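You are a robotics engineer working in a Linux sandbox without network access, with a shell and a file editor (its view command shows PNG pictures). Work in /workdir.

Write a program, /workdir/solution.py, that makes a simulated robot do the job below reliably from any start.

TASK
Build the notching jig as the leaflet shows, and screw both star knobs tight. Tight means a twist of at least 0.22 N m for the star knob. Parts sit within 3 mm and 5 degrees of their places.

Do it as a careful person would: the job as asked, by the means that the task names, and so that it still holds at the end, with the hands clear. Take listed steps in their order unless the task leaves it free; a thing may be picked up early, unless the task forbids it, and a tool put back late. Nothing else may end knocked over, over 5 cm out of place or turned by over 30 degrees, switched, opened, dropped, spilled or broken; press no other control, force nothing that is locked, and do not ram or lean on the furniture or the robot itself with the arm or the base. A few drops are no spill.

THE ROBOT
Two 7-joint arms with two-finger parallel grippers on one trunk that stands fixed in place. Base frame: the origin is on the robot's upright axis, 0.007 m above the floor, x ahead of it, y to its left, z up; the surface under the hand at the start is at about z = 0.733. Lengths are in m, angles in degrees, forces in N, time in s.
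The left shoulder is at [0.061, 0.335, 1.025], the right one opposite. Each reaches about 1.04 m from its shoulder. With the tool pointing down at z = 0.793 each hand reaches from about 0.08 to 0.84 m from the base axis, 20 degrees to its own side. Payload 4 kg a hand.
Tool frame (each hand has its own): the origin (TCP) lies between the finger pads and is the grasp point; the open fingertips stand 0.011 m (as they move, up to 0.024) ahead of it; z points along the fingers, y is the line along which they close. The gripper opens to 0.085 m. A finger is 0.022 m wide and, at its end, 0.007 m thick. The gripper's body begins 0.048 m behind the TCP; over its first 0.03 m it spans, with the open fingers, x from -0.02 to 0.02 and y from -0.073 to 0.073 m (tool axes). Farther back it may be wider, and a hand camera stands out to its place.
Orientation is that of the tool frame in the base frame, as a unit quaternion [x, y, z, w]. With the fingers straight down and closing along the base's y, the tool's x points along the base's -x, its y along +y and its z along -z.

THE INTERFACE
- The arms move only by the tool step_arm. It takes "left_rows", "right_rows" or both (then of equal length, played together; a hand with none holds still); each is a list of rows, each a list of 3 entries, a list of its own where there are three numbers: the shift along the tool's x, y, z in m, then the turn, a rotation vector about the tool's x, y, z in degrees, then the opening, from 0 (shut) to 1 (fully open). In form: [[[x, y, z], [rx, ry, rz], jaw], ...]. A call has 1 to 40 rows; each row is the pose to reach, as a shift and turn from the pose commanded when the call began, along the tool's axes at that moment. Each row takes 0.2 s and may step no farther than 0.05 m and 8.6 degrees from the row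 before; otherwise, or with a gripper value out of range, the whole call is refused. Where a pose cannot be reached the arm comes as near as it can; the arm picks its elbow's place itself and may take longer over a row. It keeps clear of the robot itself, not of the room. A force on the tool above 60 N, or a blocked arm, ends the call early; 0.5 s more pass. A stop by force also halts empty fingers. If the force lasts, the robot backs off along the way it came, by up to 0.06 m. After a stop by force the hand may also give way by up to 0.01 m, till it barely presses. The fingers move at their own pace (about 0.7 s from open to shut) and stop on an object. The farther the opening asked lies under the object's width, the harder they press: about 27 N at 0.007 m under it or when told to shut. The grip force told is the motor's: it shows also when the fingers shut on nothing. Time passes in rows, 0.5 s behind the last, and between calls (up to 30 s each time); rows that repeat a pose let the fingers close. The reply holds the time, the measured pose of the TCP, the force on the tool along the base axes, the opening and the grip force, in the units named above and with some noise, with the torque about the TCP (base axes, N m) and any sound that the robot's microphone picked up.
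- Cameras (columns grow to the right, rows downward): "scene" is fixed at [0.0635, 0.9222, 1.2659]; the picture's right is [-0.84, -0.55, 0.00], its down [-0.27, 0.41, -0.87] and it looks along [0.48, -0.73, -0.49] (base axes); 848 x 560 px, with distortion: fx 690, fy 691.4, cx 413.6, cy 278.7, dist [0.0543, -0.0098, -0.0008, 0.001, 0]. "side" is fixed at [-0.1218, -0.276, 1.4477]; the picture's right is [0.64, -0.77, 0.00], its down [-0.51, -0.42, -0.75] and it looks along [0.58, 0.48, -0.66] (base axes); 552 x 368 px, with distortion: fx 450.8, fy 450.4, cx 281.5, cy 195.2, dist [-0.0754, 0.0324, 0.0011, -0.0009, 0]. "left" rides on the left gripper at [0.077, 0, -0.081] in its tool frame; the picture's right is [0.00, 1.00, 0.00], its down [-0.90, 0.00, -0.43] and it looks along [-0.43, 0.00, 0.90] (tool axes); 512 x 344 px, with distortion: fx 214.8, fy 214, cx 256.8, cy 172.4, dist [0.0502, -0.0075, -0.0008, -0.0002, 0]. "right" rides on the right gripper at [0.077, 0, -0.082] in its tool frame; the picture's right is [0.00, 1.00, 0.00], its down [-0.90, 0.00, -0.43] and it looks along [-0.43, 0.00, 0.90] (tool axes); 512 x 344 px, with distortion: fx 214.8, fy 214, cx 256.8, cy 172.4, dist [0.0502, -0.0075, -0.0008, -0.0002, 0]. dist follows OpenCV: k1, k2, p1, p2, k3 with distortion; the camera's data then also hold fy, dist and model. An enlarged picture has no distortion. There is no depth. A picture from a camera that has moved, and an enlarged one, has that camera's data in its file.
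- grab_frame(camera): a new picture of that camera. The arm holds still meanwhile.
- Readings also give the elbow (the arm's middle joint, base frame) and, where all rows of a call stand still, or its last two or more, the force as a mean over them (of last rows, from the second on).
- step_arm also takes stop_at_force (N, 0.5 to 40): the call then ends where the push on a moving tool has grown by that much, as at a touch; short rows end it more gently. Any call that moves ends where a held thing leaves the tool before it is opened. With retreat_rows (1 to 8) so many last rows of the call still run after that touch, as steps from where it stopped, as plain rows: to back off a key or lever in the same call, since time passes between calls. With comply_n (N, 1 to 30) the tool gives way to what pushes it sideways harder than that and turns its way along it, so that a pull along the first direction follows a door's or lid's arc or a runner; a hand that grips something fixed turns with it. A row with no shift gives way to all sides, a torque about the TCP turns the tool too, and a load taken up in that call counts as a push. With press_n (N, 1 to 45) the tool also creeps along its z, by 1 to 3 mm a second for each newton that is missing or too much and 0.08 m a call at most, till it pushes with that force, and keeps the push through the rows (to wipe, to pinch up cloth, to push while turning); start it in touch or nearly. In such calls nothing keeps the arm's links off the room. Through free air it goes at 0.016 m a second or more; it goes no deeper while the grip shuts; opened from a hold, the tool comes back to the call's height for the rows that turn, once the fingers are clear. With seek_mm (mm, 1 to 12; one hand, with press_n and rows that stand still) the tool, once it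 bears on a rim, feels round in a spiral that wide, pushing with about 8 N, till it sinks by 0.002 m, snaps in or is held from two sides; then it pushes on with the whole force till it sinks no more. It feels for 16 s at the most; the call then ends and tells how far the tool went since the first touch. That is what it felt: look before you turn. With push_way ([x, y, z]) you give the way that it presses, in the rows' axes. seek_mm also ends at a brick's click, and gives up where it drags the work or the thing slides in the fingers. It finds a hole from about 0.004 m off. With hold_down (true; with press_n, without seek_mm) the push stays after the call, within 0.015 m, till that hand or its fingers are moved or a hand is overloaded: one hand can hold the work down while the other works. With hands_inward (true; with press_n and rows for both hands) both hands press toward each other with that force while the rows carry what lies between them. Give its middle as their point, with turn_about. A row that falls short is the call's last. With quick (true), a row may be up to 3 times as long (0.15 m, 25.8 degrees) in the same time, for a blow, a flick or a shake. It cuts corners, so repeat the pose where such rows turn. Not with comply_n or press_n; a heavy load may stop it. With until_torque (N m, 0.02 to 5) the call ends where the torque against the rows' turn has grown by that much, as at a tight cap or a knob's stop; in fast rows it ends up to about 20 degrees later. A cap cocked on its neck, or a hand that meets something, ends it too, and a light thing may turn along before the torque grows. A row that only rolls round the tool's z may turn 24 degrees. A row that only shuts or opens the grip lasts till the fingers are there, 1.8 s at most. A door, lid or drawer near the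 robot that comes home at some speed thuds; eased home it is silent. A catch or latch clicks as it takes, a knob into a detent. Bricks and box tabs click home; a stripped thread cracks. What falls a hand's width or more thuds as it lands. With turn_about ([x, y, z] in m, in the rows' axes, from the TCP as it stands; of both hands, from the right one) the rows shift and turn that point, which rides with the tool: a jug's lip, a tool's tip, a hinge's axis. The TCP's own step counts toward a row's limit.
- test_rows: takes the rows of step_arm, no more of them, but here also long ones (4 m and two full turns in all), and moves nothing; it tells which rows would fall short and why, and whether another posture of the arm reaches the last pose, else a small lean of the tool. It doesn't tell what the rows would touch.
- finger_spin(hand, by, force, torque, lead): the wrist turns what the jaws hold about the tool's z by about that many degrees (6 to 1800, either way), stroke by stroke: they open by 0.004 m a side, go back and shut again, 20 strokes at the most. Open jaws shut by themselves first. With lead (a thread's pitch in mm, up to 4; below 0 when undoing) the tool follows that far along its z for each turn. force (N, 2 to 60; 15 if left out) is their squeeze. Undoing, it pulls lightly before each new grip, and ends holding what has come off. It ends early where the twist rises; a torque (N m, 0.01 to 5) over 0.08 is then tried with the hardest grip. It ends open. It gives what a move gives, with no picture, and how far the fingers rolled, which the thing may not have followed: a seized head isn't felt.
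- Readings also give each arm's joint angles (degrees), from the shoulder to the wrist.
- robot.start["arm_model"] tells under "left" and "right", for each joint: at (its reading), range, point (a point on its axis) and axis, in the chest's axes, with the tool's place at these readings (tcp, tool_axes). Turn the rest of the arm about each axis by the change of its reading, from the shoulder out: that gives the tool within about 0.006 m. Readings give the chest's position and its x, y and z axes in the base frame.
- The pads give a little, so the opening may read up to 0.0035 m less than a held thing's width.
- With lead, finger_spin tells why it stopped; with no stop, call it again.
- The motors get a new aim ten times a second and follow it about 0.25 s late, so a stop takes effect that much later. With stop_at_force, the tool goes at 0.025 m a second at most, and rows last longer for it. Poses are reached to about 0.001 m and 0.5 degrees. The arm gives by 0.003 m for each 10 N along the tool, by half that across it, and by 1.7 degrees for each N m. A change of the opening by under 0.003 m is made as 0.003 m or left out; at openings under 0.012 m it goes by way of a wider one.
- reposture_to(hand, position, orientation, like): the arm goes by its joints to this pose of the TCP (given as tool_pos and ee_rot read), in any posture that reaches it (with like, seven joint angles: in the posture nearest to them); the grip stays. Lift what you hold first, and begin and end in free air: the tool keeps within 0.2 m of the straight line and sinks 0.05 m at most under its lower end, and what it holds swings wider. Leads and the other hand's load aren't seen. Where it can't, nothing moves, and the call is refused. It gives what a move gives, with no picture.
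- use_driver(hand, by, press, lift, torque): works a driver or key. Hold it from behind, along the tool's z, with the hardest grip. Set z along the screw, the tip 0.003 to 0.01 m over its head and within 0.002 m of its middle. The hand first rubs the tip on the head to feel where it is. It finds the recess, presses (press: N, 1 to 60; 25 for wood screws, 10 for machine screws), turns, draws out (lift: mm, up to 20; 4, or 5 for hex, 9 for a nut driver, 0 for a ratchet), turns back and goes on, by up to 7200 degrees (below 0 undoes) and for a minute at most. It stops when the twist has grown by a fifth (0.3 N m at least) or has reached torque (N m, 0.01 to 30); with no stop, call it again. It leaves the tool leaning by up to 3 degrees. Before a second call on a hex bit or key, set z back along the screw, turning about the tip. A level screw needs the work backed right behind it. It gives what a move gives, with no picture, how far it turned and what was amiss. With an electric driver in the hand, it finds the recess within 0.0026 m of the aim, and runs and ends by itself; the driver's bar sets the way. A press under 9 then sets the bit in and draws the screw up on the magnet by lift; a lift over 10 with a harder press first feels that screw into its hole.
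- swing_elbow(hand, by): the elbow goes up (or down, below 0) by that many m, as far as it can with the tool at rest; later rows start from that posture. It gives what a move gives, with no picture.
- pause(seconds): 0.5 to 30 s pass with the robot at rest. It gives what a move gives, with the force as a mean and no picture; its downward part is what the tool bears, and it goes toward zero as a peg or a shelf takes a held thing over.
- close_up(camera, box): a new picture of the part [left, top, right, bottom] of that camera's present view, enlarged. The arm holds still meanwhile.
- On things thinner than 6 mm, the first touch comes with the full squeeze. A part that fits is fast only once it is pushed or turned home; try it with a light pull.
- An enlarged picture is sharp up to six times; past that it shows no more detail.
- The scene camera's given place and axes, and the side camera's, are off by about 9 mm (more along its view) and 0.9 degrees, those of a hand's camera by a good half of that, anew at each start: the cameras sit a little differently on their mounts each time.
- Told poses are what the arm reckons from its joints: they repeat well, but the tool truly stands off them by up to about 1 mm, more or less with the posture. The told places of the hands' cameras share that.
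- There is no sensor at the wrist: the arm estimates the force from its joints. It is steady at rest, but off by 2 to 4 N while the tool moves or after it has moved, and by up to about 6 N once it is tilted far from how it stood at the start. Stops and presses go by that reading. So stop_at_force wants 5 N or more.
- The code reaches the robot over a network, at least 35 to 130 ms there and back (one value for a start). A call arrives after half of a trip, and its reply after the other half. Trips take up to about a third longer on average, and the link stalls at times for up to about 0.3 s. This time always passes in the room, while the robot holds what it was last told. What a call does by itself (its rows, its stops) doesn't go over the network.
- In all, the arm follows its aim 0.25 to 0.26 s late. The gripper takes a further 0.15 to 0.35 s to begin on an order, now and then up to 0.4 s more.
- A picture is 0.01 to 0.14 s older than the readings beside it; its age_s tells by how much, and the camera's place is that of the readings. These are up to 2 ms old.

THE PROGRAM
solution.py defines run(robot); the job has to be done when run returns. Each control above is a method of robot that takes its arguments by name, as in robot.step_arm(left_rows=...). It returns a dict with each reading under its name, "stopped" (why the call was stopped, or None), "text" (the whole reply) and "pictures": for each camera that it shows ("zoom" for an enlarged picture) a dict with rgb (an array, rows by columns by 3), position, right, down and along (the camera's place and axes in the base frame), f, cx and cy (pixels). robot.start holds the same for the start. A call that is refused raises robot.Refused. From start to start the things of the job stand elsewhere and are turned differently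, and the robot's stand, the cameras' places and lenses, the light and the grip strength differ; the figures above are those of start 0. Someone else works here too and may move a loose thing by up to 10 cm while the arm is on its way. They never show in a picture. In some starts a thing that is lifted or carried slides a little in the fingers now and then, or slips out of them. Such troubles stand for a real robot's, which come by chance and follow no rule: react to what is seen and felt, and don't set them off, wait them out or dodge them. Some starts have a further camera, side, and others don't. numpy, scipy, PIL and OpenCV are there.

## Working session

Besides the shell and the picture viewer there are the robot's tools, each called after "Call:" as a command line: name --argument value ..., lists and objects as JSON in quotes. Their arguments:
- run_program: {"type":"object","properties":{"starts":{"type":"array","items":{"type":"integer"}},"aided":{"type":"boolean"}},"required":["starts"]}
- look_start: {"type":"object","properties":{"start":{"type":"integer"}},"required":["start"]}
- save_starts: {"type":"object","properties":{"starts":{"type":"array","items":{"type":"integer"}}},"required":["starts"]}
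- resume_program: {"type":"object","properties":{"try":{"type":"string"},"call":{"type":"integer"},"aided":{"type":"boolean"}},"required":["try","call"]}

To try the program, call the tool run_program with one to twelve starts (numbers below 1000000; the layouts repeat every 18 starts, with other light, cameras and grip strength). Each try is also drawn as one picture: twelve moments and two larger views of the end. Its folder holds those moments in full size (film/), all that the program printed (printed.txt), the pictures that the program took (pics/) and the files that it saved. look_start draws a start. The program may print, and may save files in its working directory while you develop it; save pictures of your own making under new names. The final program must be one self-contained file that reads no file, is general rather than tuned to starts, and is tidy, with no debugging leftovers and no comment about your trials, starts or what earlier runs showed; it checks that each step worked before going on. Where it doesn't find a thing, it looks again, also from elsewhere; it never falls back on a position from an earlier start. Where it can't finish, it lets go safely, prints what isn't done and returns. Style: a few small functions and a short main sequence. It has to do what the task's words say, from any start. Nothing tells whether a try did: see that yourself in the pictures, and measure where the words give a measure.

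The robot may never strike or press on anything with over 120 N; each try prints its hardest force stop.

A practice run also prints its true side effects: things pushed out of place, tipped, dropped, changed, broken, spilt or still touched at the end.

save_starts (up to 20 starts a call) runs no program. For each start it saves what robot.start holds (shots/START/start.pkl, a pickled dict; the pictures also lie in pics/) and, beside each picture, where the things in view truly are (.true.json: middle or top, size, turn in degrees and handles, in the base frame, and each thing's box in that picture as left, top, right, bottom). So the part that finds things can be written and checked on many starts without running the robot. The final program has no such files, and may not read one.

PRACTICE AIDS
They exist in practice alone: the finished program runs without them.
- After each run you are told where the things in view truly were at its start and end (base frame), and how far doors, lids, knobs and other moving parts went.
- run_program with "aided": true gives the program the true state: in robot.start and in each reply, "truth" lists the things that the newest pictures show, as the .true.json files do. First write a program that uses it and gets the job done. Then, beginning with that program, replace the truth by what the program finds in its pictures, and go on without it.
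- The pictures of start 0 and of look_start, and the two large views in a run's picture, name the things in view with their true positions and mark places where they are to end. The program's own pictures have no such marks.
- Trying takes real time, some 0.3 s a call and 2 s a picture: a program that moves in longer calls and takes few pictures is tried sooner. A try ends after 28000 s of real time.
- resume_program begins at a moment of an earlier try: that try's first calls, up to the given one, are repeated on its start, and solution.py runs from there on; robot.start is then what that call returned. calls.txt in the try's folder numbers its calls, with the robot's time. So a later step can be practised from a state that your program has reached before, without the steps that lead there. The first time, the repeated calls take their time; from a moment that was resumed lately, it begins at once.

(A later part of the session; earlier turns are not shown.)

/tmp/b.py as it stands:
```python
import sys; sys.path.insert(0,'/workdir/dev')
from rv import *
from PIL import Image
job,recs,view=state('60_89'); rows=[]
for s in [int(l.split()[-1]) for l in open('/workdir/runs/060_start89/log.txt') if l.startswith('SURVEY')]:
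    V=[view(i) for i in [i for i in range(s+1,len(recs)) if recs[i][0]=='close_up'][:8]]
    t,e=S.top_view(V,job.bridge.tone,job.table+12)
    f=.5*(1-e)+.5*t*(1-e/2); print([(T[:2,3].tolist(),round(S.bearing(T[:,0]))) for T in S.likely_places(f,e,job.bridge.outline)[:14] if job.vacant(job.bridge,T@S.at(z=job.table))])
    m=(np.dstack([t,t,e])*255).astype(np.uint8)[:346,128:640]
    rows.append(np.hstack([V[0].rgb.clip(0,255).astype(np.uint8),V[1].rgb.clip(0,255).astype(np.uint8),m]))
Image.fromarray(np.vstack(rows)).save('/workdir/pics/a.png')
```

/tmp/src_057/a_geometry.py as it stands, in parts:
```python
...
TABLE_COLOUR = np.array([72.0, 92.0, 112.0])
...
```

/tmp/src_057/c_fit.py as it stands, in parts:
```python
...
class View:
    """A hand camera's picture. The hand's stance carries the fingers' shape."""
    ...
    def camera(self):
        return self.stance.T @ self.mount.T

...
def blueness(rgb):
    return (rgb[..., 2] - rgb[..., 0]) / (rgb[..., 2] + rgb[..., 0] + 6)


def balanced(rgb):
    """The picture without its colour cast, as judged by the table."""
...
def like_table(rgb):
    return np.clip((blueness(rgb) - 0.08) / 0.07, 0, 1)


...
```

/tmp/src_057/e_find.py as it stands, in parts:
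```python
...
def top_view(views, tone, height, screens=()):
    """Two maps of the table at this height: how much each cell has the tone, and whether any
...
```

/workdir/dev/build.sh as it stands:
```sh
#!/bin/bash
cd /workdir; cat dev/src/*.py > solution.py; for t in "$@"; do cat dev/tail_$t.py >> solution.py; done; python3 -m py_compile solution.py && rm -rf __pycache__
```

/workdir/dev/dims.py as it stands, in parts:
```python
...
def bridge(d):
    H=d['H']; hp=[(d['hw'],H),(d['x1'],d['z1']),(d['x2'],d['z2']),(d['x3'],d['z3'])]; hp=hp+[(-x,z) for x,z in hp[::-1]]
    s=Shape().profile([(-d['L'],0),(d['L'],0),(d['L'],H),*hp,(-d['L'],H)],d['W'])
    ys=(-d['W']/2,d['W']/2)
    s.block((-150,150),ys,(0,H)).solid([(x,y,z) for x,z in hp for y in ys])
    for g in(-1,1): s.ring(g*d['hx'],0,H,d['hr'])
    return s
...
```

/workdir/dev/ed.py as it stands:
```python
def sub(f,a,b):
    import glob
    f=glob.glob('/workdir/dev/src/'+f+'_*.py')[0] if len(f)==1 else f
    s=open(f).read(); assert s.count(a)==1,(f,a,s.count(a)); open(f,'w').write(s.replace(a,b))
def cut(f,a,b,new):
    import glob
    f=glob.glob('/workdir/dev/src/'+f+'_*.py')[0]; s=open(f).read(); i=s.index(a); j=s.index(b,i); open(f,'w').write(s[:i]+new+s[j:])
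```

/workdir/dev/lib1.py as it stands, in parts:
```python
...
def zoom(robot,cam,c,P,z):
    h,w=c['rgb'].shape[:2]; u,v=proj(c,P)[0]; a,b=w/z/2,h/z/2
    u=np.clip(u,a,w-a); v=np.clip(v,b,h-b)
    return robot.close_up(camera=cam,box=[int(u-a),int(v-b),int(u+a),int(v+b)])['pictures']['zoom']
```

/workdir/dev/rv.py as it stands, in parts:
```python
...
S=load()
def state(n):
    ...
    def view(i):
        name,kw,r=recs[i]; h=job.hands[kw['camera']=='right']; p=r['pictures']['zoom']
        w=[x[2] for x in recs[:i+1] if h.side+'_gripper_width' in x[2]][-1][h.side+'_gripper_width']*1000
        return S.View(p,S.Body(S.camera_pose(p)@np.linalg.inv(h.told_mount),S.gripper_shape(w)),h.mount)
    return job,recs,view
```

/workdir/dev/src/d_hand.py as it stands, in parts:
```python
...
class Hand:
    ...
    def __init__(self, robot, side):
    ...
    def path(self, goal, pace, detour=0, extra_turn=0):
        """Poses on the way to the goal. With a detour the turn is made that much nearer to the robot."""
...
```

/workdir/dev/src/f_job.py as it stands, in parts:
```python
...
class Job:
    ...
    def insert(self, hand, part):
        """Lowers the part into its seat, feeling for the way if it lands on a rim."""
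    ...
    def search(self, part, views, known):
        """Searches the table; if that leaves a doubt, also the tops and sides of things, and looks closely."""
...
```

```bash
cd /workdir; cat dev/src/c_fit.py dev/src/d_hand.py; cat dev/replay.py
```

```text
# ---------------------------------------------------------------- measuring by edges

class Body:
    """Something whose pose T can be fitted: a part, a hand's stance, or a camera on its hand.
    A body that is attached to a carrier moves with it."""

    def __init__(self, T, shape=None, name=""):
        self.local, self.carrier, self.shape, self.name = T, None, shape, name

    @property
    def T(self):
        return self.carrier.T @ self.local if self.carrier else self.local

    @T.setter
    def T(self, T):
        self.local = inv(self.carrier.T) @ T if self.carrier else T

    def attach(self, carrier):
        T, self.carrier = self.T, carrier
        self.T = T

    def gap(self, points):
        return self.shape.distance(apply(inv(self.T), points)).min()

    def hides(self, points, eye):
        back = inv(self.T)
        return self.shape.hides(apply(back, points), apply(back, eye))


class View:
    """A hand camera's picture. The hand's stance carries the fingers' shape."""

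    def __init__(self, picture, stance, mount):
        self.stance, self.mount = stance, mount
        self.f, self.middle = picture["f"], np.array([picture["cx"], picture["cy"]])
        self.rgb = balanced(picture["rgb"].astype(np.float32))

    @property
    def camera(self):
        return self.stance.T @ self.mount.T

    def project(self, points):
        p = apply(inv(self.camera), points)
        return self.middle + self.f * p[..., :2] / np.maximum(p[..., 2:], 1)

    def clear_of(self, *bodies):
        """A mask of the pixels that none of these bodies covers."""
        clear = np.ones(self.rgb.shape[:2])
        for corners in (apply(body.T, corners) for body in bodies for corners in body.shape.corners):
            cv2.fillConvexPoly(clear, cv2.convexHull(self.project(corners).astype(np.int32)), 0)
        return clear

    def shows(self, points, others=(), rim=4):
        """Which points lie in the picture, hidden by neither the fingers nor the others."""
        px = self.project(points)
        seen = np.all((px > rim) & (px < np.array(self.rgb.shape[1::-1]) - 1 - rim), axis=1)
        for body in (self.stance, *others):
            seen[seen] = ~body.hides(points[seen], self.camera[:3, 3])
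        return seen


def blueness(rgb):
    return (rgb[..., 2] - rgb[..., 0]) / (rgb[..., 2] + rgb[..., 0] + 6)


def balanced(rgb):
    """The picture without its colour cast, as judged by the table."""
    table = (blueness(cv2.blur(rgb, (5, 5))) > 0.09) & (rgb[..., 2] > 45)
    if table.mean() < 0.03:
        return rgb
    gain = TABLE_COLOUR / np.median(rgb[table], axis=0)
    return rgb * (gain / gain[1]).astype(np.float32)


def like_table(rgb):
    return np.clip((blueness(rgb) - 0.08) / 0.07, 0, 1)


def sample(image, px):
    px = px.astype(np.float32)
    return cv2.remap(image, px[..., 0], px[..., 1], cv2.INTER_LINEAR, borderMode=cv2.BORDER_REPLICATE)


class Edges:
    """The visible edge points of a part in a view, and the contrast found across each of them."""

    def __init__(self, view, part, scene, reach):
        self.view, self.part = view, part
        eye = view.camera[:3, 3]
        edges = part.shape.edges_from(apply(inv(part.T), eye))
        edges = edges[view.shows(apply(part.T, edges[:, :3]))]
        edges = edges[::len(edges) // 500 + 1]
        edges = edges[view.shows(apply(part.T, edges[:, :3]), {part, *scene})]
        self.points = edges[:, :3]
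        if len(edges) == 0:
            return
        world, tangents = apply(part.T, self.points), edges[:, 3:] @ part.T[:3, :3].T
        self.px = view.project(world)
        along = unit(view.project(world + 0.1 * tangents) - self.px)
        self.normals = along[:, ::-1] * (1, -1)
        self.scale = view.f / apply(inv(view.camera), world)[:, 2]
        span = np.ceil(reach * np.median(self.scale)) + 4
        self.steps = np.arange(-span, span + 0.1, 0.5)
        across = self.px[:, None] + self.steps[:, None] * self.normals[:, None]
        colours = np.mean([sample(view.rgb, across + k * along[:, None]) for k in (-1.5, -0.5, 0.5, 1.5)], axis=0)
        colours = cv2.GaussianBlur(colours, (9, 1), 1.4)
        self.slope = norm(np.gradient(colours, 0.5, axis=1), axis=2)
        contrast = self.slope / (norm(colours, axis=2) + 40)
        peaks = (self.slope >= np.roll(self.slope, 1, 1)) & (self.slope > np.roll(self.slope, -1, 1))
        peaks[:, :2] = peaks[:, -2:] = False
        self.merit = peaks * contrast ** 2 / (contrast ** 2 + 0.04 ** 2)
        if not part.mirrors:
            self.merit *= self.plausible(world, colours, scene)

    def plausible(self, world, colours, scene):
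        """Favours steps that have the table on just the side where the model has it."""
        eye = self.view.camera[:3, 3]
        aside = self.normals @ self.view.camera[:3, :2].T * np.maximum(0.8, 1.2 / self.scale)[:, None]
        table = like_table(colours)
        merit = 1.0
        for sign in (-1, 1):
            behind = eye + 1.5 * (world + sign * aside - eye)
            covered = np.any([body.hides(behind, eye) for body in {self.part, *scene}], axis=0)
            seen = table[:, np.clip(np.arange(len(self.steps)) + sign * 5, 0, len(self.steps) - 1)]
            merit = merit * np.where(covered[:, None], 1 - 0.7 * seen, 0.4 + 0.6 * seen)
        return merit

    def match(self, reach):
        """For each point: how many pixels off the best step near it lies, and its merit."""
        now = ((self.view.project(apply(self.part.T, self.points)) - self.px) * self.normals).sum(axis=1)
        spread = np.maximum(reach * self.scale, 1.5)[:, None]
        rows = np.arange(len(now))
        k = np.argmax(self.merit * np.exp(-((self.steps - now[:, None]) / spread) ** 2), axis=1)
        k = k.clip(1, len(self.steps) - 2)
        a, b, c = (self.slope[rows, k + i] for i in (-1, 0, 1))
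        fine = (0.25 * (a - c) / np.minimum(a - 2 * b + c, -1e-6)).clip(-0.5, 0.5)
        return self.steps[k] + fine - now, self.merit[rows, k]

    def rates(self, free):
        """How the points move across their edges, in pixels, as each free body shifts and turns."""
        camera, world = self.view.camera, apply(self.part.T, self.points)
        p = apply(inv(camera), world)
        pull = np.c_[self.normals, -(self.normals * p[:, :2]).sum(axis=1) / p[:, 2]]
        pull = pull @ camera[:3, :3].T * (self.view.f / p[:, 2:])
        frames = {self.part: (self.part.T, 1), self.view.stance: (self.view.stance.T, -1), self.view.mount: (camera, -1)}
        J = np.zeros((len(p), len(free), 6))
        for i, body in enumerate(free):
            if body in frames:
                T, sign = frames[body]
                own = sign * pull @ T[:3, :3]
                J[:, i] = np.c_[own, np.radians(np.cross(apply(inv(T), world), own))]
        return J.reshape(len(p), -1)


def fit(views, parts, free, reach, scene=()):
    """Moves the free bodies ({body: leeway in its six ways}) till the parts' edges lie on those
    in the pictures, looking `reach` mm to each side. Returns how well they agree then."""
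    before = {body: body.T for body in free}
    stiffness = 1 / np.concatenate([np.array(v, float) for v in free.values()]) ** 2
    while True:
        found = [Edges(view, part, (*parts, *scene), 1.5 * reach) for view in views for part in parts]
        found = [edges for edges in found if len(edges.points)]
        for _ in range(8):
            H = np.diag(stiffness)
            g = stiffness * np.concatenate([offset(body.T, before[body]) for body in free])
            for edges in found:
                miss, merit = edges.match(reach)
                weight = merit / (1 + (miss / np.maximum(reach * edges.scale, 1)) ** 2) ** 2
                weight /= np.maximum(reach * edges.scale / 2, 1.2) ** 2
                J = edges.rates(free)
                H, g = H + J.T @ (J * weight[:, None]), g + J.T @ (weight * miss)
            for body, step in zip(free, np.linalg.solve(H, g).reshape(-1, 6)):
                body.T = body.T @ pose(step[:3], step[3:])
            reach *= 0.85
        if reach < 0.3:
            return agreement(views, parts, scene)


def agreement(views, parts, scene=()):
    """The share of edge points that lie on edges in the pictures, both along and across the parts."""
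    met, counted = np.zeros(3), np.full(3, 2.0)
    for view, part in itertools.product(views, parts):
        edges = Edges(view, part, (*parts, *scene), 0.5)
        if len(edges.points):
            miss, merit = edges.match(0.3)
            weights = abs(unit(edges.rates([part])[:, :3]))
            met += ((abs(miss) < np.maximum(1, 0.3 * edges.scale)) & (merit > 0.15)) @ weights
            counted += weights.sum(axis=0)
    return 2 / (counted / (met + 0.01))[:2].sum()


def loose_agreement(view, part, scene):
    """The agreement if the hand stood a little aside from where it was reckoned to be."""
    reckoned = view.stance.T
    share = fit([view], [part], {view.stance: (1, 1, 0.01, 0.01, 0.01, 0.01)}, 1.5, scene)
    view.stance.T = reckoned
    return share


def best_of(options):
    """Of several (agreement, pose), the one that agrees best."""
    return max(options, key=FIRST, default=(0, None))


def follow_slide(views, part, across, scene):
    """Follows a held part that has sunk, shifted or, least likely, turned between the pads,
    which face `across` it. Returns how well it agrees with the views then."""
    start, still, sunk = part.T, agreement(views, [part], scene), []
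    if still > 0.85:
        return still
    for drop in np.arange(-6, 30, 0.5):
        part.T = at(z=-drop) @ start
        sunk.append((agreement(views, [part], scene), part.T))
    options = [(still + 0.15, start), best_of(sunk)]
    for part.T, reach, turn in ((options[1][1], 1, 0), (options[1][1], 4, 5), (start, 4, 0), (start, 4, 5), (start, 8, 5)):
        share = fit(views, [part], {part: np.r_[3 - 2.5 * across, 0.03 + turn * (across + 0.1)]}, reach, scene)
        options.append((share - 0.15 * (turn > 0), part.T))
    share, part.T = best_of(options)
    return share


# ---------------------------------------------------------------- hands

DOWN = pose(turn=(0, 180, 0))


def upright(place, yaw, lean=(0, 0, 0)):
    """A tool pose that points down, turned by yaw and then leant by a level rotation vector."""
    return pose(place, lean) @ at(yaw=yaw) @ DOWN


def yaw_and_lean(T):
    lean = unit(np.cross(-UP, T[:3, 2])) * np.degrees(np.arccos(np.clip(-T[2, 2], -1, 1)))
    return bearing((pose(turn=-lean) @ T @ DOWN)[:, 0]), lean


def camera_pose(picture):
    axes = Rotation.from_matrix(np.c_[picture["right"], picture["down"], picture["along"]])
    return pose(1000 * np.array(picture["position"]), axes.as_rotvec(degrees=True))


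class Hand:
    """One arm with its gripper and its camera. T is the tool's measured pose, and the setbacks
    are poses at which something went wrong."""

    def __init__(self, robot, side):
        self.robot, self.side, self.opening, self.load = robot, side, 85, None
        self.sign = 1 if side == "left" else -1
        self.setbacks = []
        self.note(robot.start)
        model = robot.start["arm_model"][side]
        joints = 1000 * np.array([*model["point"][1::2], model["tcp"]])
        self.shoulder = 1000 * np.array(robot.start["chest position"]) + joints[0]
        self.upper_arm, self.forearm, self.length = norm(np.diff(joints, axis=0), axis=1)
        self.lens = robot.start["pictures"][side]
        self.told_mount = inv(self.T) @ camera_pose(self.lens)
        self.mount = Body(self.told_mount)
        self.rest = upright((330, 500 * self.sign, 1060), 180 + 30 * self.sign)

    def note(self, reply):
        self.reply = reply
        turn = Rotation.from_quat(self.reading("ee_rot")).as_rotvec(degrees=True)
        self.T = pose(1000 * self.reading("tool_pos"), turn)
        return reply["stopped"]

    def reading(self, name):
        return np.array(self.reply[f"{self.side}_{name}"])

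    @property
    def width(self):
        return 1000 * float(self.reading("gripper_width"))

    @property
    def overbent(self):
        """Whether the wrist has gone past straight, so that it does not roll as expected."""
        return self.reading("joint angles")[5] < -10

    def joints(self, T):
        """Where elbow and wrist are for this tool pose, with the elbow up."""
        wrist = T[:3, 3] - self.length * T[:3, 2]
        far, way = norm(wrist - self.shoulder), unit(wrist - self.shoulder)
        along = np.clip((self.forearm ** 2 - self.upper_arm ** 2 + far ** 2) / (2 * far * self.forearm), -1, 1)
        return wrist - self.forearm * (along * way - np.sqrt(1 - along ** 2) * unit(UP - way * way[2])), wrist

    def links(self, T):
        """Points along the arm."""
        elbow, wrist = self.joints(T)
        joints = [self.shoulder, elbow, wrist, apply(T, (0, 0, -90))]
        return np.vstack([np.linspace(a, b, 8) for a, b in zip(joints, joints[1:])])

    def posture(self, T):
        """The arm's stretch (1 is straight), the wrist's bend and its roll."""
        elbow, wrist = self.joints(T)
        forearm = unit(wrist - elbow) @ T[:3, :3]
        stretch = norm(wrist - self.shoulder) / (self.upper_arm + self.forearm)
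        return stretch, np.degrees(np.arccos(forearm[2])), bearing(forearm)

    def strain(self, T):
        """How awkward a pose is for this arm; infinite where it is out of reach."""
        stretch, bend, roll = self.posture(T)
        to_other_arm = norm(self.joints(T)[1][:2] - self.shoulder[:2] * (1, -1))
        if not (0.345 < stretch < 0.985 and 12 < bend < 110 and to_other_arm > 175):
            return np.inf
        setbacks = sum(abs((T - setback) * (60, 60, 60, 1)).max() < 25 for setback in self.setbacks)
        return (30 * max(stretch - 0.93, 0.42 - stretch, 0) + max(30 - bend, 0) / 10
                + abs(roll) / 400 + max(abs(roll) - 150, 0) / 8 + 20 * setbacks)

    def pressings(self, spots):
        """Poses in which the shut fingers bear on one of these spots, each after its cost."""
        leans = [np.zeros(3), *circle(0, 0, 0, 15, 8), *circle(0, 0, 0, 30, 8), *circle(0, 0, 0, 42, 12)]
        for spot, lean, yaw in itertools.product(spots, leans, range(0, 360, 60)):
            T = upright(spot, yaw, lean) @ at(z=-fingertips(0))
            if self.strain(T) < np.inf:
                yield max(self.strain(T), self.strain(at(z=100) @ T)) + norm(lean) / 30, T

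    def play(self, poses, start=None, **options):
        """One call through these poses; tells why it was stopped, if it was."""
        steps = [offset(self.T if start is None else start, T) for T in poses]
        rows = [[(step[:3] / 1000).tolist(), step[3:].tolist(), float(self.opening) / 85] for step in steps]
        squeeze = self.reading("grip_force")
        stopped = self.note(self.robot.step_arm(**{f"{self.side}_rows": rows}, **options))
        if self.load and (self.width < 3 or "left the tool" in str(stopped)):
            lost, self.load = self.load, None
            lost.carrier = lost.local = None
            raise Trouble(f"the {lost.name} slipped out of the fingers")
        if self.load and self.reading("grip_force") < 0.8 * squeeze:
            raise Trouble(f"the {self.load.name} has slid off the pads")
        return stopped

    def path(self, goal, pace, detour=0, extra_turn=0):
        """Poses on the way to the goal. With a detour the turn is made that much nearer to the robot."""
        (yaw, lean), (goal_yaw, goal_lean) = yaw_and_lean(self.T), yaw_and_lean(goal)
        stops = [np.r_[self.T[:3, 3], yaw, lean], np.r_[goal[:3, 3], yaw + wrap(goal_yaw - yaw) + extra_turn, goal_lean]]
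        if detour:
            middle = (stops[0][:3] + stops[1][:3]) / 2
            middle += detour * unit((self.shoulder - middle) * (1, 1, 0))
            stops[1:1] = [np.r_[middle, stop[3:]] for stop in stops]
        poses = []
        for a, b in zip(stops, stops[1:]):
            rows = int(max(norm((b - a)[:3]) / pace, norm((b - a)[3:]) / 7)) + 1
            poses += [upright(v[:3], v[3], v[4:]) for v in np.linspace(a, b, rows + 1)[1:]]
        return poses

    def winding(self, path):
        """How far the wrist will be rolled at the end of the path."""
        rolls = [-self.sign * self.reading("joint angles")[6], *(self.posture(T)[2] for T in path)]
        return abs(np.degrees(np.unwrap(np.radians(rolls))[-1]))

    def route(self, goal, pace=30, detour=0):
        """The path that turns the way that the wrist allows."""
        return min((self.path(goal, pace, detour, extra_turn) for extra_turn in (0, -360, 360)), key=self.winding)

    def follow(self, poses):
        poses, start = [*poses, poses[-1], poses[-1]], self.T
        for k in range(0, len(poses), 16):
            stopped = self.play(poses[k:k + 16], start)
            start = poses[k:k + 16][-1]
            miss = offset(self.T, start)
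            if stopped or norm(miss[:3]) > 15 or norm(miss[3:]) > 6:
                self.setbacks.append(poses[-1])
                raise Trouble(f"the {self.side} hand's move ended early ({stopped or 'out of reach'})")

    def move(self, goal, pace=30):
        self.follow(self.path(goal, pace))

    def settle(self, goal, within=0.3):
        """Small corrections, till the tool and the ends of what it holds stand right over the goal."""
        lever = 2 if self.load and self.load.long else 1
        for attempt in range(10):
            miss = offset(self.T, goal)
            aside, high = norm(goal[:2, 3] - self.T[:2, 3]), abs(goal[2, 3] - self.T[2, 3])
            if max(aside, high / 3, *abs(miss[3:]) * (1, 1, lever)) < within * (1 + attempt / 10):
                return
            self.move(self.T @ pose(*0.6 * miss.reshape(2, 3)) if attempt else goal)

    def lower(self, by, step=1.5, force=8):
        """Straight down, stopping at a touch. Returns how far the tool stayed short."""
        floor = self.T[2, 3] - by
        depths = np.linspace(0, by, min(int(by / step), 37) + 2)[1:]
        self.play([at(z=-depth) @ self.T for depth in (*depths, by)], stop_at_force=force)
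        return self.T[2, 3] - floor

    def dip(self, *steps):
        """Down by these steps. Returns the mean of the push and of the moment about the pads' axis."""
        felt = []
        for step in steps:
            self.move(at(z=-step) @ self.T, 1.5)
            felt.append((self.reading("force")[2], self.reading("torque") @ self.T[:3, 1]))
        return np.mean(felt, axis=0)

    def wiggle(self, down):
        """Down in small circles."""
        rounds = [*np.tile(circle(0, 0, 0, 1.3, 6), (3, 1)), (0, 0, 0)]
        self.follow([at(x, y, -z) @ self.T for (x, y, _), z in zip(rounds, np.linspace(1.5, down, len(rounds)))])

    def rise(self, by):
        """Straight up, gently at first."""
        heights = by * np.linspace(0, 1, int(np.sqrt(by)) + 2)[1:] ** 2
        self.follow([at(z=height) @ self.T for height in heights])

    def press(self, slide=(0, 0, 0), **options):
        poses = [at(*shift) @ self.T for shift in np.linspace((0, 0, 0), slide, 6 + int(norm(slide) / 2))]
        self.play(poses, push_way=(-UP @ self.T[:3, :3]).tolist(), **options)

    def twist(self, about, by, pace=8, **options):
        """Turns clockwise round an upright thread, sinking as the thread does."""
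        axis = at(*about[:3, 3])
        angles = [*np.linspace(0, by, int(abs(by) / pace) + 2)[1:], by]
        return self.play([axis @ at(z=-a * LEAD / 360, yaw=-a) @ inv(axis) @ self.T for a in angles], **options)

    def rolled(self, start):
        """How far the tool has turned clockwise since it stood at that pose."""
        return wrap(offset(start, self.T)[5] - 90) + 90

    def mean_twist(self, about, step):
        """Turns on in six small steps. The arm's estimate of the twist scatters, so it is averaged."""
        readings = []
        for _ in range(6):
            self.twist(about, step, 2)
            readings.append(self.reading("torque")[2])
        return np.mean(readings)

    def straighten(self):
        """To the resting pose, with the elbow up."""
        like = [-self.sign * bearing(self.rest[:3, 3] - self.shoulder), 0, 0, 105, 0, 75, 0]
        if abs(self.reading("joint angles") - like).max() > 25 or norm(offset(self.T, self.rest)[:3]) > 20:
            self.note(self.robot.reposture_to(hand=self.side, position=(self.rest[:3, 3] / 1000).tolist(), like=like,
                                              orientation=Rotation.from_matrix(self.rest[:3, :3]).as_quat().tolist()))

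    def jaws(self, opening):
        self.opening = opening
        self.play([self.T] * 3)

    def look(self, *regions):
        """One enlarged picture of each region (some points, or None for all there is to see)."""
        pictures = [self.robot.close_up(camera=self.side, box=self.box(region))["pictures"]["zoom"] for region in regions]
        self.T = camera_pose(pictures[-1]) @ inv(self.told_mount)
        stance = Body(self.T, gripper_shape(self.width))
        return [View(picture, stance, self.mount) for picture in pictures]

    def box(self, region):
        size = np.array(self.lens["rgb"].shape[1::-1])
        if region is None:
            return [0, 0, *size.tolist()]
        p = apply(inv(self.T @ self.mount.T), region)
        rays = (p[:, :2] / np.maximum(p[:, 2:], 1)).clip(-2, 2)
        rays *= 1 + self.lens["dist"][0] * (rays ** 2).sum(axis=1, keepdims=True)
        px = (rays * self.lens["f"] + (self.lens["cx"], self.lens["cy"])).clip(0, size)
        half = size * np.clip(((np.ptp(px, axis=0) + 16) / size).max(), 1 / 6, 1) / 2
        middle = np.clip((px.min(axis=0) + px.max(axis=0)) / 2, half, size - half)
        return [int(v) for v in (*(middle - half), *(middle + half))]


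"""Replays a recorded run offline with that run's own solution.py, and captures the state at each fit."""
import pickle, glob, os, sys, types, copy, numpy as np
def records(n):
    a,_,b=str(n).partition('_'); run=sorted(glob.glob('/workdir/runs/%03d_start%s'%(int(a),b or '*')))[0]; out=[]
    with open(run+'/rec.pkl','rb') as f:
        while True:
            try: out.append(pickle.load(f))
            except EOFError: break
    return run,out
def load(path=None):
    S=types.ModuleType('S')
    src=open(path).read() if path else ''.join(open(f).read() for f in sorted(glob.glob('/workdir/dev/src/*.py')))
    cwd=os.getcwd(); os.makedirs('/tmp/rp',exist_ok=True); os.chdir('/tmp/rp'); exec(compile(src,path or 'src','exec'),S.__dict__); os.chdir(cwd)
    return S
class Done(BaseException): pass
class Fake:
    class Refused(Exception): pass
    def __init__(s,recs): s.recs=recs; s.start=recs[0][2]; s.i=0
    def __getattr__(s,name):
        def call(**kw):
            s.i+=1
            if s.i>=len(s.recs): raise Done()
            assert s.recs[s.i][0]==name,(s.i,name,s.recs[s.i][0])
            return s.recs[s.i][2]
        return call
def fits(n,upto=None):
    run,recs=records(n); recs=recs[:upto]; S=load(run+'/solution.py'); R=Fake(recs); out=[]; f=S.fit
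    def g(views,parts,free,reach,scene=(),**k):
        bodies={*parts,*scene,*free,*[v.stance for v in views],*[v.mount for v in views]}
        e=dict(call=R.i,views=list(views),parts=parts,free=free,reach=reach,scene=scene,before={b:b.T for b in bodies})
        e['q']=f(views,parts,free,reach,scene,**k); e['after']={b:b.T for b in bodies}; out.append(e); return e['q']
    S.fit=g; cwd=os.getcwd(); os.chdir('/tmp/rp')
    try: S.run(R)
    except Done: pass
    os.chdir(cwd)
    return S,recs,out
def restore(e,k='before'):
    for b,T in e[k].items(): b.carrier=None; b.T=T
```

```bash
cd /workdir; cat > /tmp/c.py <<'E'
import sys; sys.path.insert(0,'/workdir/dev')
from rv import *
job,recs,view=state('60_89')
for s in [int(l.split()[-1]) for l in open('/workdir/runs/060_start89/log.txt') if l.startswith('SURVEY')]:
    for i in [i for i in range(s+1,len(recs)) if recs[i][0]=='close_up'][:8]:
        v=view(i); raw=recs[i][2]['pictures']['zoom']['rgb'].astype(np.float32)
        b0=S.blueness(cv2.blur(raw,(5,5))); b=S.blueness(v.rgb)
        t,e=S.top_view([v],job.bridge.tone,job.table+12)
        print(i,recs[i][1]['camera'],v.camera[:3,3],'raw>0.09: %.3f'%((b0>0.09)&(raw[...,2]>45)).mean(),'pct',np.percentile(b0,[50,70,90,97,99.9]).round(3).tolist(),'bal',np.percentile(b,[50,70,90,97]).round(3).tolist(),'empty %.3f'%e.mean())
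E
python3 /tmp/c.py 2>&1 | sed 's/\(\.[0-9][0-9][0-9]\)[0-9]*/\1/g'
```

```text
6 left [ 396.27  658.21 1116.51] raw>0.09: 0.011 pct [-0.148, 0.054, 0.073, 0.082, 0.101] bal [-0.144, 0.054, 0.075, 0.086] empty 0.000
8 left [ 675.92  538.55 1115.89] raw>0.09: 0.012 pct [-0.147, 0.04, 0.068, 0.079, 0.103] bal [-0.145, 0.04, 0.069, 0.083] empty 0.000
10 left [ 395.17  417.71 1115.77] raw>0.09: 0.041 pct [-0.132, 0.047, 0.078, 0.093, 0.109] bal [-0.022, 0.16, 0.191, 0.206] empty 0.155
12 left [ 675.62  297.23 1115.8 ] raw>0.09: 0.051 pct [-0.134, 0.047, 0.079, 0.096, 0.111] bal [-0.02, 0.16, 0.191, 0.208] empty 0.165
15 right [ 397.51 -403.23 1124.61] raw>0.09: 0.176 pct [-0.075, -0.024, 0.174, 0.186, 0.196] bal [-0.045, 0.009, 0.205, 0.218] empty 0.103
17 right [ 678.62 -292.63 1124.93] raw>0.09: 0.239 pct [-0.032, -0.018, 0.175, 0.185, 0.196] bal [0.002, 0.018, 0.209, 0.22] empty 0.151
19 right [ 398.62 -184.13 1124.03] raw>0.09: 0.345 pct [-0.03, 0.155, 0.183, 0.191, 0.199] bal [0.003, 0.189, 0.216, 0.225] empty 0.174
21 right [ 638.82  -95.63 1124.13] raw>0.09: 0.458 pct [-0.013, 0.166, 0.185, 0.195, 0.213] bal [0.022, 0.198, 0.217, 0.228] empty 0.221
68 left [ 665.93  654.85 1117.19] raw>0.09: 0.010 pct [-0.143, 0.059, 0.074, 0.083, 0.103] bal [-0.136, 0.059, 0.076, 0.087] empty 0.000
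70 left [ 396.43  538.05 1114.19] raw>0.09: 0.026 pct [-0.143, 0.049, 0.075, 0.089, 0.106] bal [-0.138, 0.05, 0.077, 0.092] empty 0.000
72 left [ 675.42  418.85 1117.49] raw>0.09: 0.024 pct [-0.146, -0.003, 0.071, 0.087, 0.106] bal [-0.144, 0.022, 0.073, 0.09] empty 0.000
74 left [ 396.14  298.38 1114.68] raw>0.09: 0.063 pct [-0.134, 0.051, 0.084, 0.097, 0.112] bal [-0.021, 0.163, 0.196, 0.21] empty 0.166
77 right [ 679.52 -403.53 1124.32] raw>0.09: 0.154 pct [-0.063, -0.023, 0.163, 0.181, 0.193] bal [-0.028, 0.013, 0.199, 0.217] empty 0.107
79 right [ 398.2  -292.66 1124.15] raw>0.09: 0.247 pct [-0.049, -0.008, 0.177, 0.187, 0.197] bal [-0.013, 0.03, 0.212, 0.222] empty 0.144
81 right [ 677.81 -182.03 1124.32] raw>0.09: 0.355 pct [-0.023, 0.154, 0.178, 0.186, 0.196] bal [0.017, 0.194, 0.217, 0.225] empty 0.193
83 right [ 399.41  -73.43 1124.72] raw>0.09: 0.376 pct [-0.029, 0.158, 0.183, 0.195, 0.21] bal [0.007, 0.193, 0.218, 0.23] empty 0.167
```

```bash
cd /workdir; ls shots | tr '\n' ' '; echo; ls runs | wc -l; ls runs/059_start89 runs/059_start89/pics | head -20; df -h /workdir | tail -1
```

```text
0 1 10 11 12 13 14 15 16 17 2 3 4 5 6 7 8 9 
198
runs/059_start89:
calls.txt
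film
film.png
pics
printed.txt
solution.py

runs/059_start89/pics:
000_left.json
000_left.png
000_right.json
000_right.png
000_scene.json
000_scene.png
000_side.json
000_side.png
008_zoom.json
008_zoom.png
010_zoom.json
/dev/vda        252G   21G   61G  26% /
```

```bash
cd /workdir; cat > /tmp/d.py <<'E'
import glob,re,numpy as np,cv2
from PIL import Image
def blueness(rgb): return (rgb[..., 2] - rgb[..., 0]) / (rgb[..., 2] + rgb[..., 0] + 6)
seen={}
for d in sorted(glob.glob('/workdir/runs/*_start*')):
    n=int(re.search(r'start(\d+)',d).group(1))
    if n in seen or not glob.glob(d+'/pics/000_left.png'): continue
    seen[n]=d
rows=[]
for n,d in sorted(seen.items()):
    for c in ('left','right'):
        rgb=cv2.blur(np.array(Image.open(f'{d}/pics/000_{c}.png').convert('RGB'),np.float32),(5,5))
        b=np.where(rgb[...,2]>45,blueness(rgb),-1)
        top=np.percentile(b,98); m=b>top-0.05
        med=np.median(rgb[m],axis=0)
        rows.append((blueness(med),n,c,top,m.mean(),med))
rows.sort(key=lambda r:r[0])
print(len(rows))
for r in rows[:14]+rows[len(rows)//2:len(rows)//2+1]+rows[-6:]: print('%.3f'%r[0],r[1],r[2],'top %.3f share %.2f'%r[3:5],r[5].round())
print(sorted(round(r[4],2) for r in rows)[:10])
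E
python3 /tmp/d.py
```

```text
200
0.073 89 left top 0.094 share 0.42 [68. 73. 80.]
0.103 26 left top 0.131 share 0.45 [ 86.  96. 106.]
0.113 85 left top 0.135 share 0.42 [77. 88. 97.]
0.122 128 left top 0.149 share 0.51 [73. 84. 94.]
0.133 50 right top 0.149 share 0.33 [ 81.  95. 107.]
0.139 39 right top 0.153 share 0.20 [118. 140. 156.]
0.140 44 left top 0.156 share 0.46 [ 75.  90. 101.]
0.141 52 left top 0.152 share 0.12 [120. 146. 161.]
0.146 59 left top 0.167 share 0.42 [ 82.  99. 111.]
0.146 22 right top 0.169 share 0.24 [105. 124. 143.]
0.147 44 right top 0.163 share 0.26 [ 90. 109. 123.]
0.148 90 left top 0.167 share 0.45 [116. 141. 158.]
0.149 16 left top 0.172 share 0.36 [71. 84. 97.]
0.150 48 left top 0.174 share 0.47 [ 76.  88. 104.]
0.197 29 left top 0.215 share 0.48 [ 78. 101. 117.]
0.263 76 left top 0.285 share 0.38 [ 63.  86. 110.]
0.266 88 left top 0.283 share 0.34 [ 67.  92. 117.]
0.268 62 left top 0.288 share 0.44 [ 66.  89. 116.]
0.279 28 left top 0.292 share 0.50 [ 67.  90. 121.]
0.281 74 right top 0.295 share 0.22 [ 85. 116. 154.]
0.288 62 right top 0.298 share 0.27 [ 82. 114. 151.]
[np.float64(0.07), np.float64(0.12), np.float64(0.17), np.float64(0.18), np.float64(0.18), np.float64(0.19), np.float64(0.19), np.float64(0.19), np.float64(0.19), np.float64(0.19)]
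```

```bash
cd /workdir; cat dev/ed.py | head -20; cat > /tmp/e.py <<'E'
import sys; sys.path.insert(0,'/workdir/dev')
from ed import *
cut('c','def balanced(rgb):','def like_table(rgb):','''def balance(rgb, least=0.09):
    """The gains that undo a picture's colour cast, as judged by the table, which is at least that blue."""
    table = (blueness(cv2.blur(rgb, (5, 5))) > least) & (rgb[..., 2] > 45)
    gain = TABLE_COLOUR / np.median(rgb[table], axis=0) if table.mean() > 0.03 else np.ones(3)
    return (gain / gain[1]).astype(np.float32)


def camera_balance(rgb):
    """Likewise for a camera's first picture, in which a warm cast may leave the table barely blue."""
    rgb = cv2.blur(rgb.astype(np.float32), (5, 5))
    bluest = np.percentile(np.where(rgb[..., 2] > 45, blueness(rgb), -1), 98)
    return balance(rgb, np.clip(bluest - 0.05, 0.01, 0.09))


''')
sub('c','''    def __init__(self, picture, stance, mount):''','''    def __init__(self, picture, stance, mount, gain):''')
sub('c','''        self.rgb = balanced(picture["rgb"].astype(np.float32))
''','''        self.rgb = picture["rgb"].astype(np.float32) * gain
        self.rgb *= balance(self.rgb)
''')
sub('d','''        self.told_mount = inv(self.T)''','''        self.gain = camera_balance(self.lens["rgb"])
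        self.told_mount = inv(self.T)''')
sub('d','View(picture, stance, self.mount)','View(picture, stance, self.mount, self.gain)')
E
python3 /tmp/e.py; diff -r /tmp/src_057 dev/src; sed -i 's/S.gripper_shape(w)),h.mount)/S.gripper_shape(w)),h.mount,h.gain)/' dev/rv.py; grep -n "View(" dev/tail*.py dev/*.sh; python3 /tmp/c.py 2>&1 | sed 's/\(\.[0-9][0-9][0-9]\)[0-9]*/\1/g' | grep left | cut -c1-8,95-
```

```text
def sub(f,a,b):
    import glob
    f=glob.glob('/workdir/dev/src/'+f+'_*.py')[0] if len(f)==1 else f
    s=open(f).read(); assert s.count(a)==1,(f,a,s.count(a)); open(f,'w').write(s.replace(a,b))
def cut(f,a,b,new):
    import glob
    f=glob.glob('/workdir/dev/src/'+f+'_*.py')[0]; s=open(f).read(); i=s.index(a); j=s.index(b,i); open(f,'w').write(s[:i]+new+s[j:])
diff -r /tmp/src_057/c_fit.py dev/src/c_fit.py
33c33
<     def __init__(self, picture, stance, mount):
---
>     def __init__(self, picture, stance, mount, gain):
36c36,37
<         self.rgb = balanced(picture["rgb"].astype(np.float32))
---
>         self.rgb = picture["rgb"].astype(np.float32) * gain
>         self.rgb *= balance(self.rgb)
66,72c67,78
< def balanced(rgb):
<     """The picture without its colour cast, as judged by the table."""
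<     table = (blueness(cv2.blur(rgb, (5, 5))) > 0.09) & (rgb[..., 2] > 45)
<     if table.mean() < 0.03:
<         return rgb
<     gain = TABLE_COLOUR / np.median(rgb[table], axis=0)
<     return rgb * (gain / gain[1]).astype(np.float32)
---
> def balance(rgb, least=0.09):
>     """The gains that undo a picture's colour cast, as judged by the table, which is at least that blue."""
>     table = (blueness(cv2.blur(rgb, (5, 5))) > least) & (rgb[..., 2] > 45)
>     gain = TABLE_COLOUR / np.median(rgb[table], axis=0) if table.mean() > 0.03 else np.ones(3)
>     return (gain / gain[1]).astype(np.float32)
> 
> 
> def camera_balance(rgb):
>     """Likewise for a camera's first picture, in which a warm cast may leave the table barely blue."""
>     rgb = cv2.blur(rgb.astype(np.float32), (5, 5))
>     bluest = np.percentile(np.where(rgb[..., 2] > 45, blueness(rgb), -1), 98)
>     return balance(rgb, np.clip(bluest - 0.05, 0.01, 0.09))
diff -r /tmp/src_057/d_hand.py dev/src/d_hand.py
34a35
>         self.gain = camera_balance(self.lens["rgb"])
218c219
<         return [View(picture, stance, self.mount) for picture in pictures]
---
>         return [View(picture, stance, self.mount, self.gain) for picture in pictures]
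6 left [[0.003, 0.201, 0.221, 0.231] empty 0.133
8 left [0.004, 0.184, 0.213, 0.227] empty 0.141
10 left  [0.009, 0.189, 0.22, 0.235] empty 0.157
12 left  [0.007, 0.185, 0.216, 0.233] empty 0.167
68 left  [0.012, 0.204, 0.221, 0.231] empty 0.163
70 left  [0.005, 0.193, 0.219, 0.233] empty 0.138
72 left l [-0.001, 0.161, 0.211, 0.228] empty 0.144
74 left  [0.004, 0.188, 0.22, 0.235] empty 0.167
```

```bash
cd /workdir; cat > /tmp/d.py <<'E'
import sys; sys.path.insert(0,'/workdir/dev')
from rv import *
import re,json
from PIL import Image
seen={}
for d in sorted(glob.glob('/workdir/runs/*_start*'))[::-1]:
    n=int(re.search(r'start(\d+)',d).group(1))
    if n in seen or not glob.glob(d+'/pics/000_left.png') or len(glob.glob(d+'/pics/*zoom.png'))<8: continue
    seen[n]=d
rows=[]; ld=lambda f:np.array(Image.open(f).convert('RGB'))
for n,d in sorted(seen.items()):
    z=sorted(glob.glob(d+'/pics/*zoom.png'),key=lambda f:int(os.path.basename(f).split('_')[0]))[:8]
    for c,fs in (('left',z[:4]),('right',z[4:])):
        g=S.camera_balance(ld(f'{d}/pics/000_{c}.png'))
        r=np.array([S.balance(ld(f).astype(np.float32)*g) for f in fs])
        rows.append((abs(np.log(r)).max(),n,c,g,r.mean(0)))
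rows.sort(key=lambda r:-r[0]); print(len(rows))
for r in rows[:8]: print('%.3f'%r[0],*r[1:])
print(np.median([r[0] for r in rows]))
E
python3 /tmp/d.py; python3 /tmp/b.py
```

```text
200
0.066 17 left [0.96 1.   1.03] [1.02 1.   1.  ]
0.063 6 left [0.97 1.   1.03] [1.02 1.   0.99]
0.047 34 left [0.99 1.   1.  ] [0.98 1.   1.04]
0.046 9 left [1.01 1.   1.02] [1.02 1.   0.99]
0.035 70 left [1.03 1.   0.99] [0.98 1.   1.02]
0.034 7 left [0.99 1.   1.05] [1.   1.   1.01]
0.033 15 left [0.92 1.   1.02] [1.02 1.   1.  ]
0.032 88 left [1.06 1.   0.96] [1.   1.   1.02]
0.015266884
[([414.0, 566.0], 9), ([324.0, 788.0], 90), ([280.0, 796.0], 90), ([308.0, 798.0], 102)]
[([414.0, 566.0], 9)]
```

```bash
cd /workdir; dev/build.sh; md5sum solution.py; python3 -m py_compile solution.py && echo ok; cat /tmp/chk.py
```

```text
0b50fc0ce60b8ed5e467609c229da63a  solution.py
ok
import numpy as np
# deck(x,y,z,yaw), bridge, index, fence, stop, washers, knobs: true end places of run 058, in mm
R={78:[(414,252,786,-85),(344,246,789),(466,204,773),(472,257,801),(467,325,798),(482,132,813),(462,381,813),(461,382,827),(483,133,827)],
79:[(387,219,767,179),(388,289,770),(335,171,754),(387,161,782),(455,160,779),(262,161,794),(512,160,794),(513,159,808),(263,163,808)],
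80:[(428,103,772,-174),(422,173,775),(381,50,759),(434,45,787),(502,52,784),(310,33,799),(559,58,799),(308,33,813),(560,59,813)],
81:[(407,27,780,4),(411,-43,782),(456,78,766),(403,85,794),(335,81,791),(528,93,807),(278,77,807),(528,94,821),(280,77,821)],
82:[(449,264,780,-83),(379,256,782),(503,218,766),(506,270,794),(498,337,791),(521,146,807),(492,394,807),(493,394,821),(520,147,821)],
83:[(409,183,768,94),(479,188,771),(358,232,755),(351,180,783),(355,112,780),(344,304,795),(358,55,795),(342,305,809),(360,54,809)],
84:[(456,189,771,27),(487,127,773),(481,256,757),(430,241,785),(369,211,782),(541,297,798),(318,185,798),(318,184,812),(541,299,812)],
85:[(476,44,767,-93),(406,48,769),(521,-10,753),(534,41,781),(538,109,778),(540,166,794),(527,-83,794),(529,-84,808),(542,166,808)],
93:[(551,115,774,-176),(547,185,777),(502,64,761),(554,57,789),(621,62,786),(679,66,801),(429,50,801),(680,65,815),(430,51,815)],
106:[(621,213,778,9),(633,144,781),(665,269,765),(612,270,793),(545,259,790),(736,290,805),(488,250,805),(734,291,819),(487,250,819)],
113:[(639,168,774,-106),(572,187,776),(671,105,760),(695,151,788),(714,217,785),(660,31,801),(729,272,801),(662,32,815),(730,273,815)],
128:[(597,167,774,-149),(561,227,776),(577,100,760),(626,117,788),(685,152,785),(519,53,801),(734,181,801),(518,52,815),(733,181,815)]}
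N=np.array([(0,-70,2.5),(52,48,-13.5),(0,58,14.5),(-68,58,11.5),(125,58,27),(125,58,27),(125,58,41),(125,58,41)])
for k,v in R.items():
    a=np.radians(v[0][3]); M=np.array([[np.cos(a),-np.sin(a),0],[np.sin(a),np.cos(a),0],[0,0,1]])
    P=(np.array(v[1:],float)-v[0][:3])@M; P[4:,0]=abs(P[4:,0]); print(k,np.linalg.norm(P-N,axis=1).round(1))
```

Call:
save_starts --starts '[1000,1001,1002,1003,1004,1005,1006,1007,1008,1009,1010,1011,1012,1013,1014,1015,1016,1017,1018,1019]'

```text
shots/1000: start.pkl, pics/000_scene.true.json, pics/000_right.true.json, pics/000_left.true.json, pics/000_side.true.json
shots/1001: start.pkl, pics/000_scene.true.json, pics/000_right.true.json, pics/000_left.true.json, pics/000_side.true.json
shots/1002: start.pkl, pics/000_scene.true.json, pics/000_right.true.json, pics/000_left.true.json, pics/000_side.true.json
shots/1003: start.pkl, pics/000_scene.true.json, pics/000_right.true.json, pics/000_left.true.json, pics/000_side.true.json
shots/1004: start.pkl, pics/000_scene.true.json, pics/000_right.true.json, pics/000_left.true.json, pics/000_side.true.json
shots/1005: start.pkl, pics/000_scene.true.json, pics/000_right.true.json, pics/000_left.true.json, pics/000_side.true.json
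shots/1006: start.pkl, pics/000_scene.true.json, pics/000_right.true.json, pics/000_left.true.json, pics/000_side.true.json
shots/1007: start.pkl, pics/000_scene.true.json, pics/000_right.true.json, pics/000_left.true.json, pics/000_side.true.json
shots/1008: start.pkl, pics/000_scene.true.json, pics/000_right.true.json, pics/000_left.true.json, pics/000_side.true.json
shots/1009: start.pkl, pics/000_scene.true.json, pics/000_right.true.json, pics/000_left.true.json, pics/000_side.true.json
shots/1010: start.pkl, pics/000_scene.true.json, pics/000_right.true.json, pics/000_left.true.json, pics/000_side.true.json
shots/1011: start.pkl, pics/000_scene.true.json, pics/000_right.true.json, pics/000_left.true.json, pics/000_side.true.json
shots/1012: start.pkl, pics/000_scene.true.json, pics/000_right.true.json, pics/000_left.true.json, pics/000_side.true.json
shots/1013: start.pkl, pics/000_scene.true.json, pics/000_right.true.json, pics/000_left.true.json, pics/000_side.true.json
shots/1014: start.pkl, pics/000_scene.true.json, pics/000_right.true.json, pics/000_left.true.json, pics/000_side.true.json
shots/1015: start.pkl, pics/000_scene.true.json, pics/000_right.true.json, pics/000_left.true.json, pics/000_side.true.json
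shots/1016: start.pkl, pics/000_scene.true.json, pics/000_right.true.json, pics/000_left.true.json, pics/000_side.true.json
shots/1017: start.pkl, pics/000_scene.true.json, pics/000_right.true.json, pics/000_left.true.json, pics/000_side.true.json
shots/1018: start.pkl, pics/000_scene.true.json, pics/000_right.true.json, pics/000_left.true.json, pics/000_side.true.json
shots/1019: start.pkl, pics/000_scene.true.json, pics/000_right.true.json, pics/000_left.true.json, pics/000_side.true.json
```

Call:
run_program --starts '[89,26,62]'

```text
start 89: the program ran to its end; ended at 1132 s after 584 calls; force stops 0; side effects: none; picture: runs/062_start89/film.png
truly, at the start (base frame, m): jig deck middle [0.379, 0.262, 0.772], turned 101.0 degrees; low bridge middle [0.412, 0.566, 0.755], turned -171.0 degrees; dark index block middle [0.61, 0.188, 0.745], turned 33.0 degrees; notched fence middle [0.463, 0.482, 0.767], turned 2.0 degrees; stop block middle [0.405, -0.094, 0.76], turned 79.0 degrees; washer middle [0.595, -0.005, 0.761], turned -100.0 degrees; washer middle [0.585, -0.058, 0.761], turned -100.0 degrees; star knob middle [0.354, 0.042, 0.748], turned -131.0 degrees; star knob middle [0.43, 0.0, 0.748], turned 140.0 degrees; leaflet middle [0.759, 0.407, 0.868], turned -82.0 degrees; washer holder middle [0.586, -0.056, 0.75], turned -100.0 degrees; dark wedge middle [0.308, 0.69, 0.78], turned -84.0 degrees
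truly, at the end (base frame, m): jig deck middle [0.375, 0.264, 0.772], turned 102.0 degrees; low bridge middle [0.444, 0.278, 0.775], turned 102.0 degrees; dark index block middle [0.318, 0.305, 0.759], turned 102.0 degrees; notched fence middle [0.319, 0.252, 0.787], turned 102.0 degrees; stop block middle [0.333, 0.186, 0.784], turned -169.0 degrees; washer middle [0.293, 0.375, 0.799], turned -70.0 degrees; washer middle [0.344, 0.129, 0.799], turned -38.0 degrees; star knob middle [0.345, 0.129, 0.813], turned -39.0 degrees; star knob middle [0.292, 0.373, 0.813], turned -113.0 degrees; dark wedge middle [0.308, 0.69, 0.78], turned -84.0 degrees; dark wedge middle [0.301, 0.75, 0.78], turned -84.0 degrees; wedge holder middle [0.305, 0.72, 0.751], turned -84.0 degrees
Trouble: the stop block is not where it was expected
The jig is built and both star knobs are tight.

start 26: the program ran to its end; ended at 1034 s after 535 calls; force stops 0; side effects: none; picture: runs/062_start26/film.png
truly, at the start (base frame, m): jig deck middle [0.425, 0.105, 0.785], turned -174.0 degrees; low bridge middle [0.502, 0.452, 0.767], turned -12.0 degrees; dark index block middle [0.375, -0.027, 0.757], turned 69.0 degrees; notched fence middle [0.485, 0.278, 0.779], turned -9.0 degrees; stop block middle [0.393, -0.237, 0.772], turned 125.0 degrees; washer middle [0.511, -0.084, 0.774], turned -53.0 degrees; washer middle [0.544, -0.127, 0.774], turned -53.0 degrees; star knob middle [0.393, -0.126, 0.761], turned 143.0 degrees; star knob middle [0.556, -0.255, 0.761], turned -62.0 degrees; washer holder middle [0.543, -0.126, 0.763], turned -53.0 degrees; leaflet middle [0.828, 0.201, 0.881], turned -85.0 degrees
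truly, at the end (base frame, m): jig deck middle [0.428, 0.103, 0.785], turned -175.0 degrees; low bridge middle [0.421, 0.172, 0.787], turned 5.0 degrees; dark index block middle [0.381, 0.05, 0.771], turned 5.0 degrees; notched fence middle [0.434, 0.045, 0.799], turned -175.0 degrees; stop block middle [0.502, 0.051, 0.796], turned -85.0 degrees; washer middle [0.557, 0.056, 0.812], turned -1.0 degrees; washer middle [0.309, 0.033, 0.812], turned -72.0 degrees; star knob middle [0.307, 0.033, 0.826], turned -172.0 degrees; star knob middle [0.559, 0.058, 0.826], turned 41.0 degrees; dark wedge middle [0.326, 0.582, 0.792], turned -84.0 degrees; dark wedge middle [0.32, 0.641, 0.792], turned -84.0 degrees; wedge holder middle [0.323, 0.611, 0.763], turned -84.0 degrees
The jig is built and both star knobs are tight.

start 62: the program ran to its end; ended at 1057 s after 532 calls; force stops 0; side effects: none; picture: runs/062_start62/film.png
truly, at the start (base frame, m): jig deck middle [0.425, 0.105, 0.774], turned -174.0 degrees; low bridge middle [0.502, 0.452, 0.757], turned -12.0 degrees; dark index block middle [0.375, -0.027, 0.747], turned 69.0 degrees; notched fence middle [0.485, 0.278, 0.769], turned -9.0 degrees; stop block middle [0.393, -0.237, 0.762], turned 125.0 degrees; washer middle [0.511, -0.084, 0.763], turned -53.0 degrees; washer middle [0.544, -0.127, 0.763], turned -53.0 degrees; star knob middle [0.393, -0.126, 0.75], turned 143.0 degrees; star knob middle [0.556, -0.255, 0.75], turned -62.0 degrees; washer holder middle [0.543, -0.126, 0.752], turned -53.0 degrees; leaflet middle [0.828, 0.201, 0.87], turned -85.0 degrees
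truly, at the end (base frame, m): jig deck middle [0.425, 0.105, 0.774], turned -175.0 degrees; low bridge middle [0.419, 0.175, 0.777], turned 5.0 degrees; dark index block middle [0.378, 0.052, 0.761], turned 6.0 degrees; notched fence middle [0.431, 0.047, 0.789], turned -175.0 degrees; stop block middle [0.499, 0.053, 0.786], turned -85.0 degrees; washer middle [0.306, 0.035, 0.801], turned -68.0 degrees; washer middle [0.555, 0.058, 0.801], turned -74.0 degrees; star knob middle [0.304, 0.036, 0.815], turned -172.0 degrees; star knob middle [0.556, 0.059, 0.815], turned 45.0 degrees; dark wedge middle [0.326, 0.582, 0.782], turned -84.0 degrees; dark wedge middle [0.32, 0.641, 0.782], turned -84.0 degrees; wedge holder middle [0.323, 0.611, 0.753], turned -84.0 degrees
The jig is built and both star knobs are tight.
```

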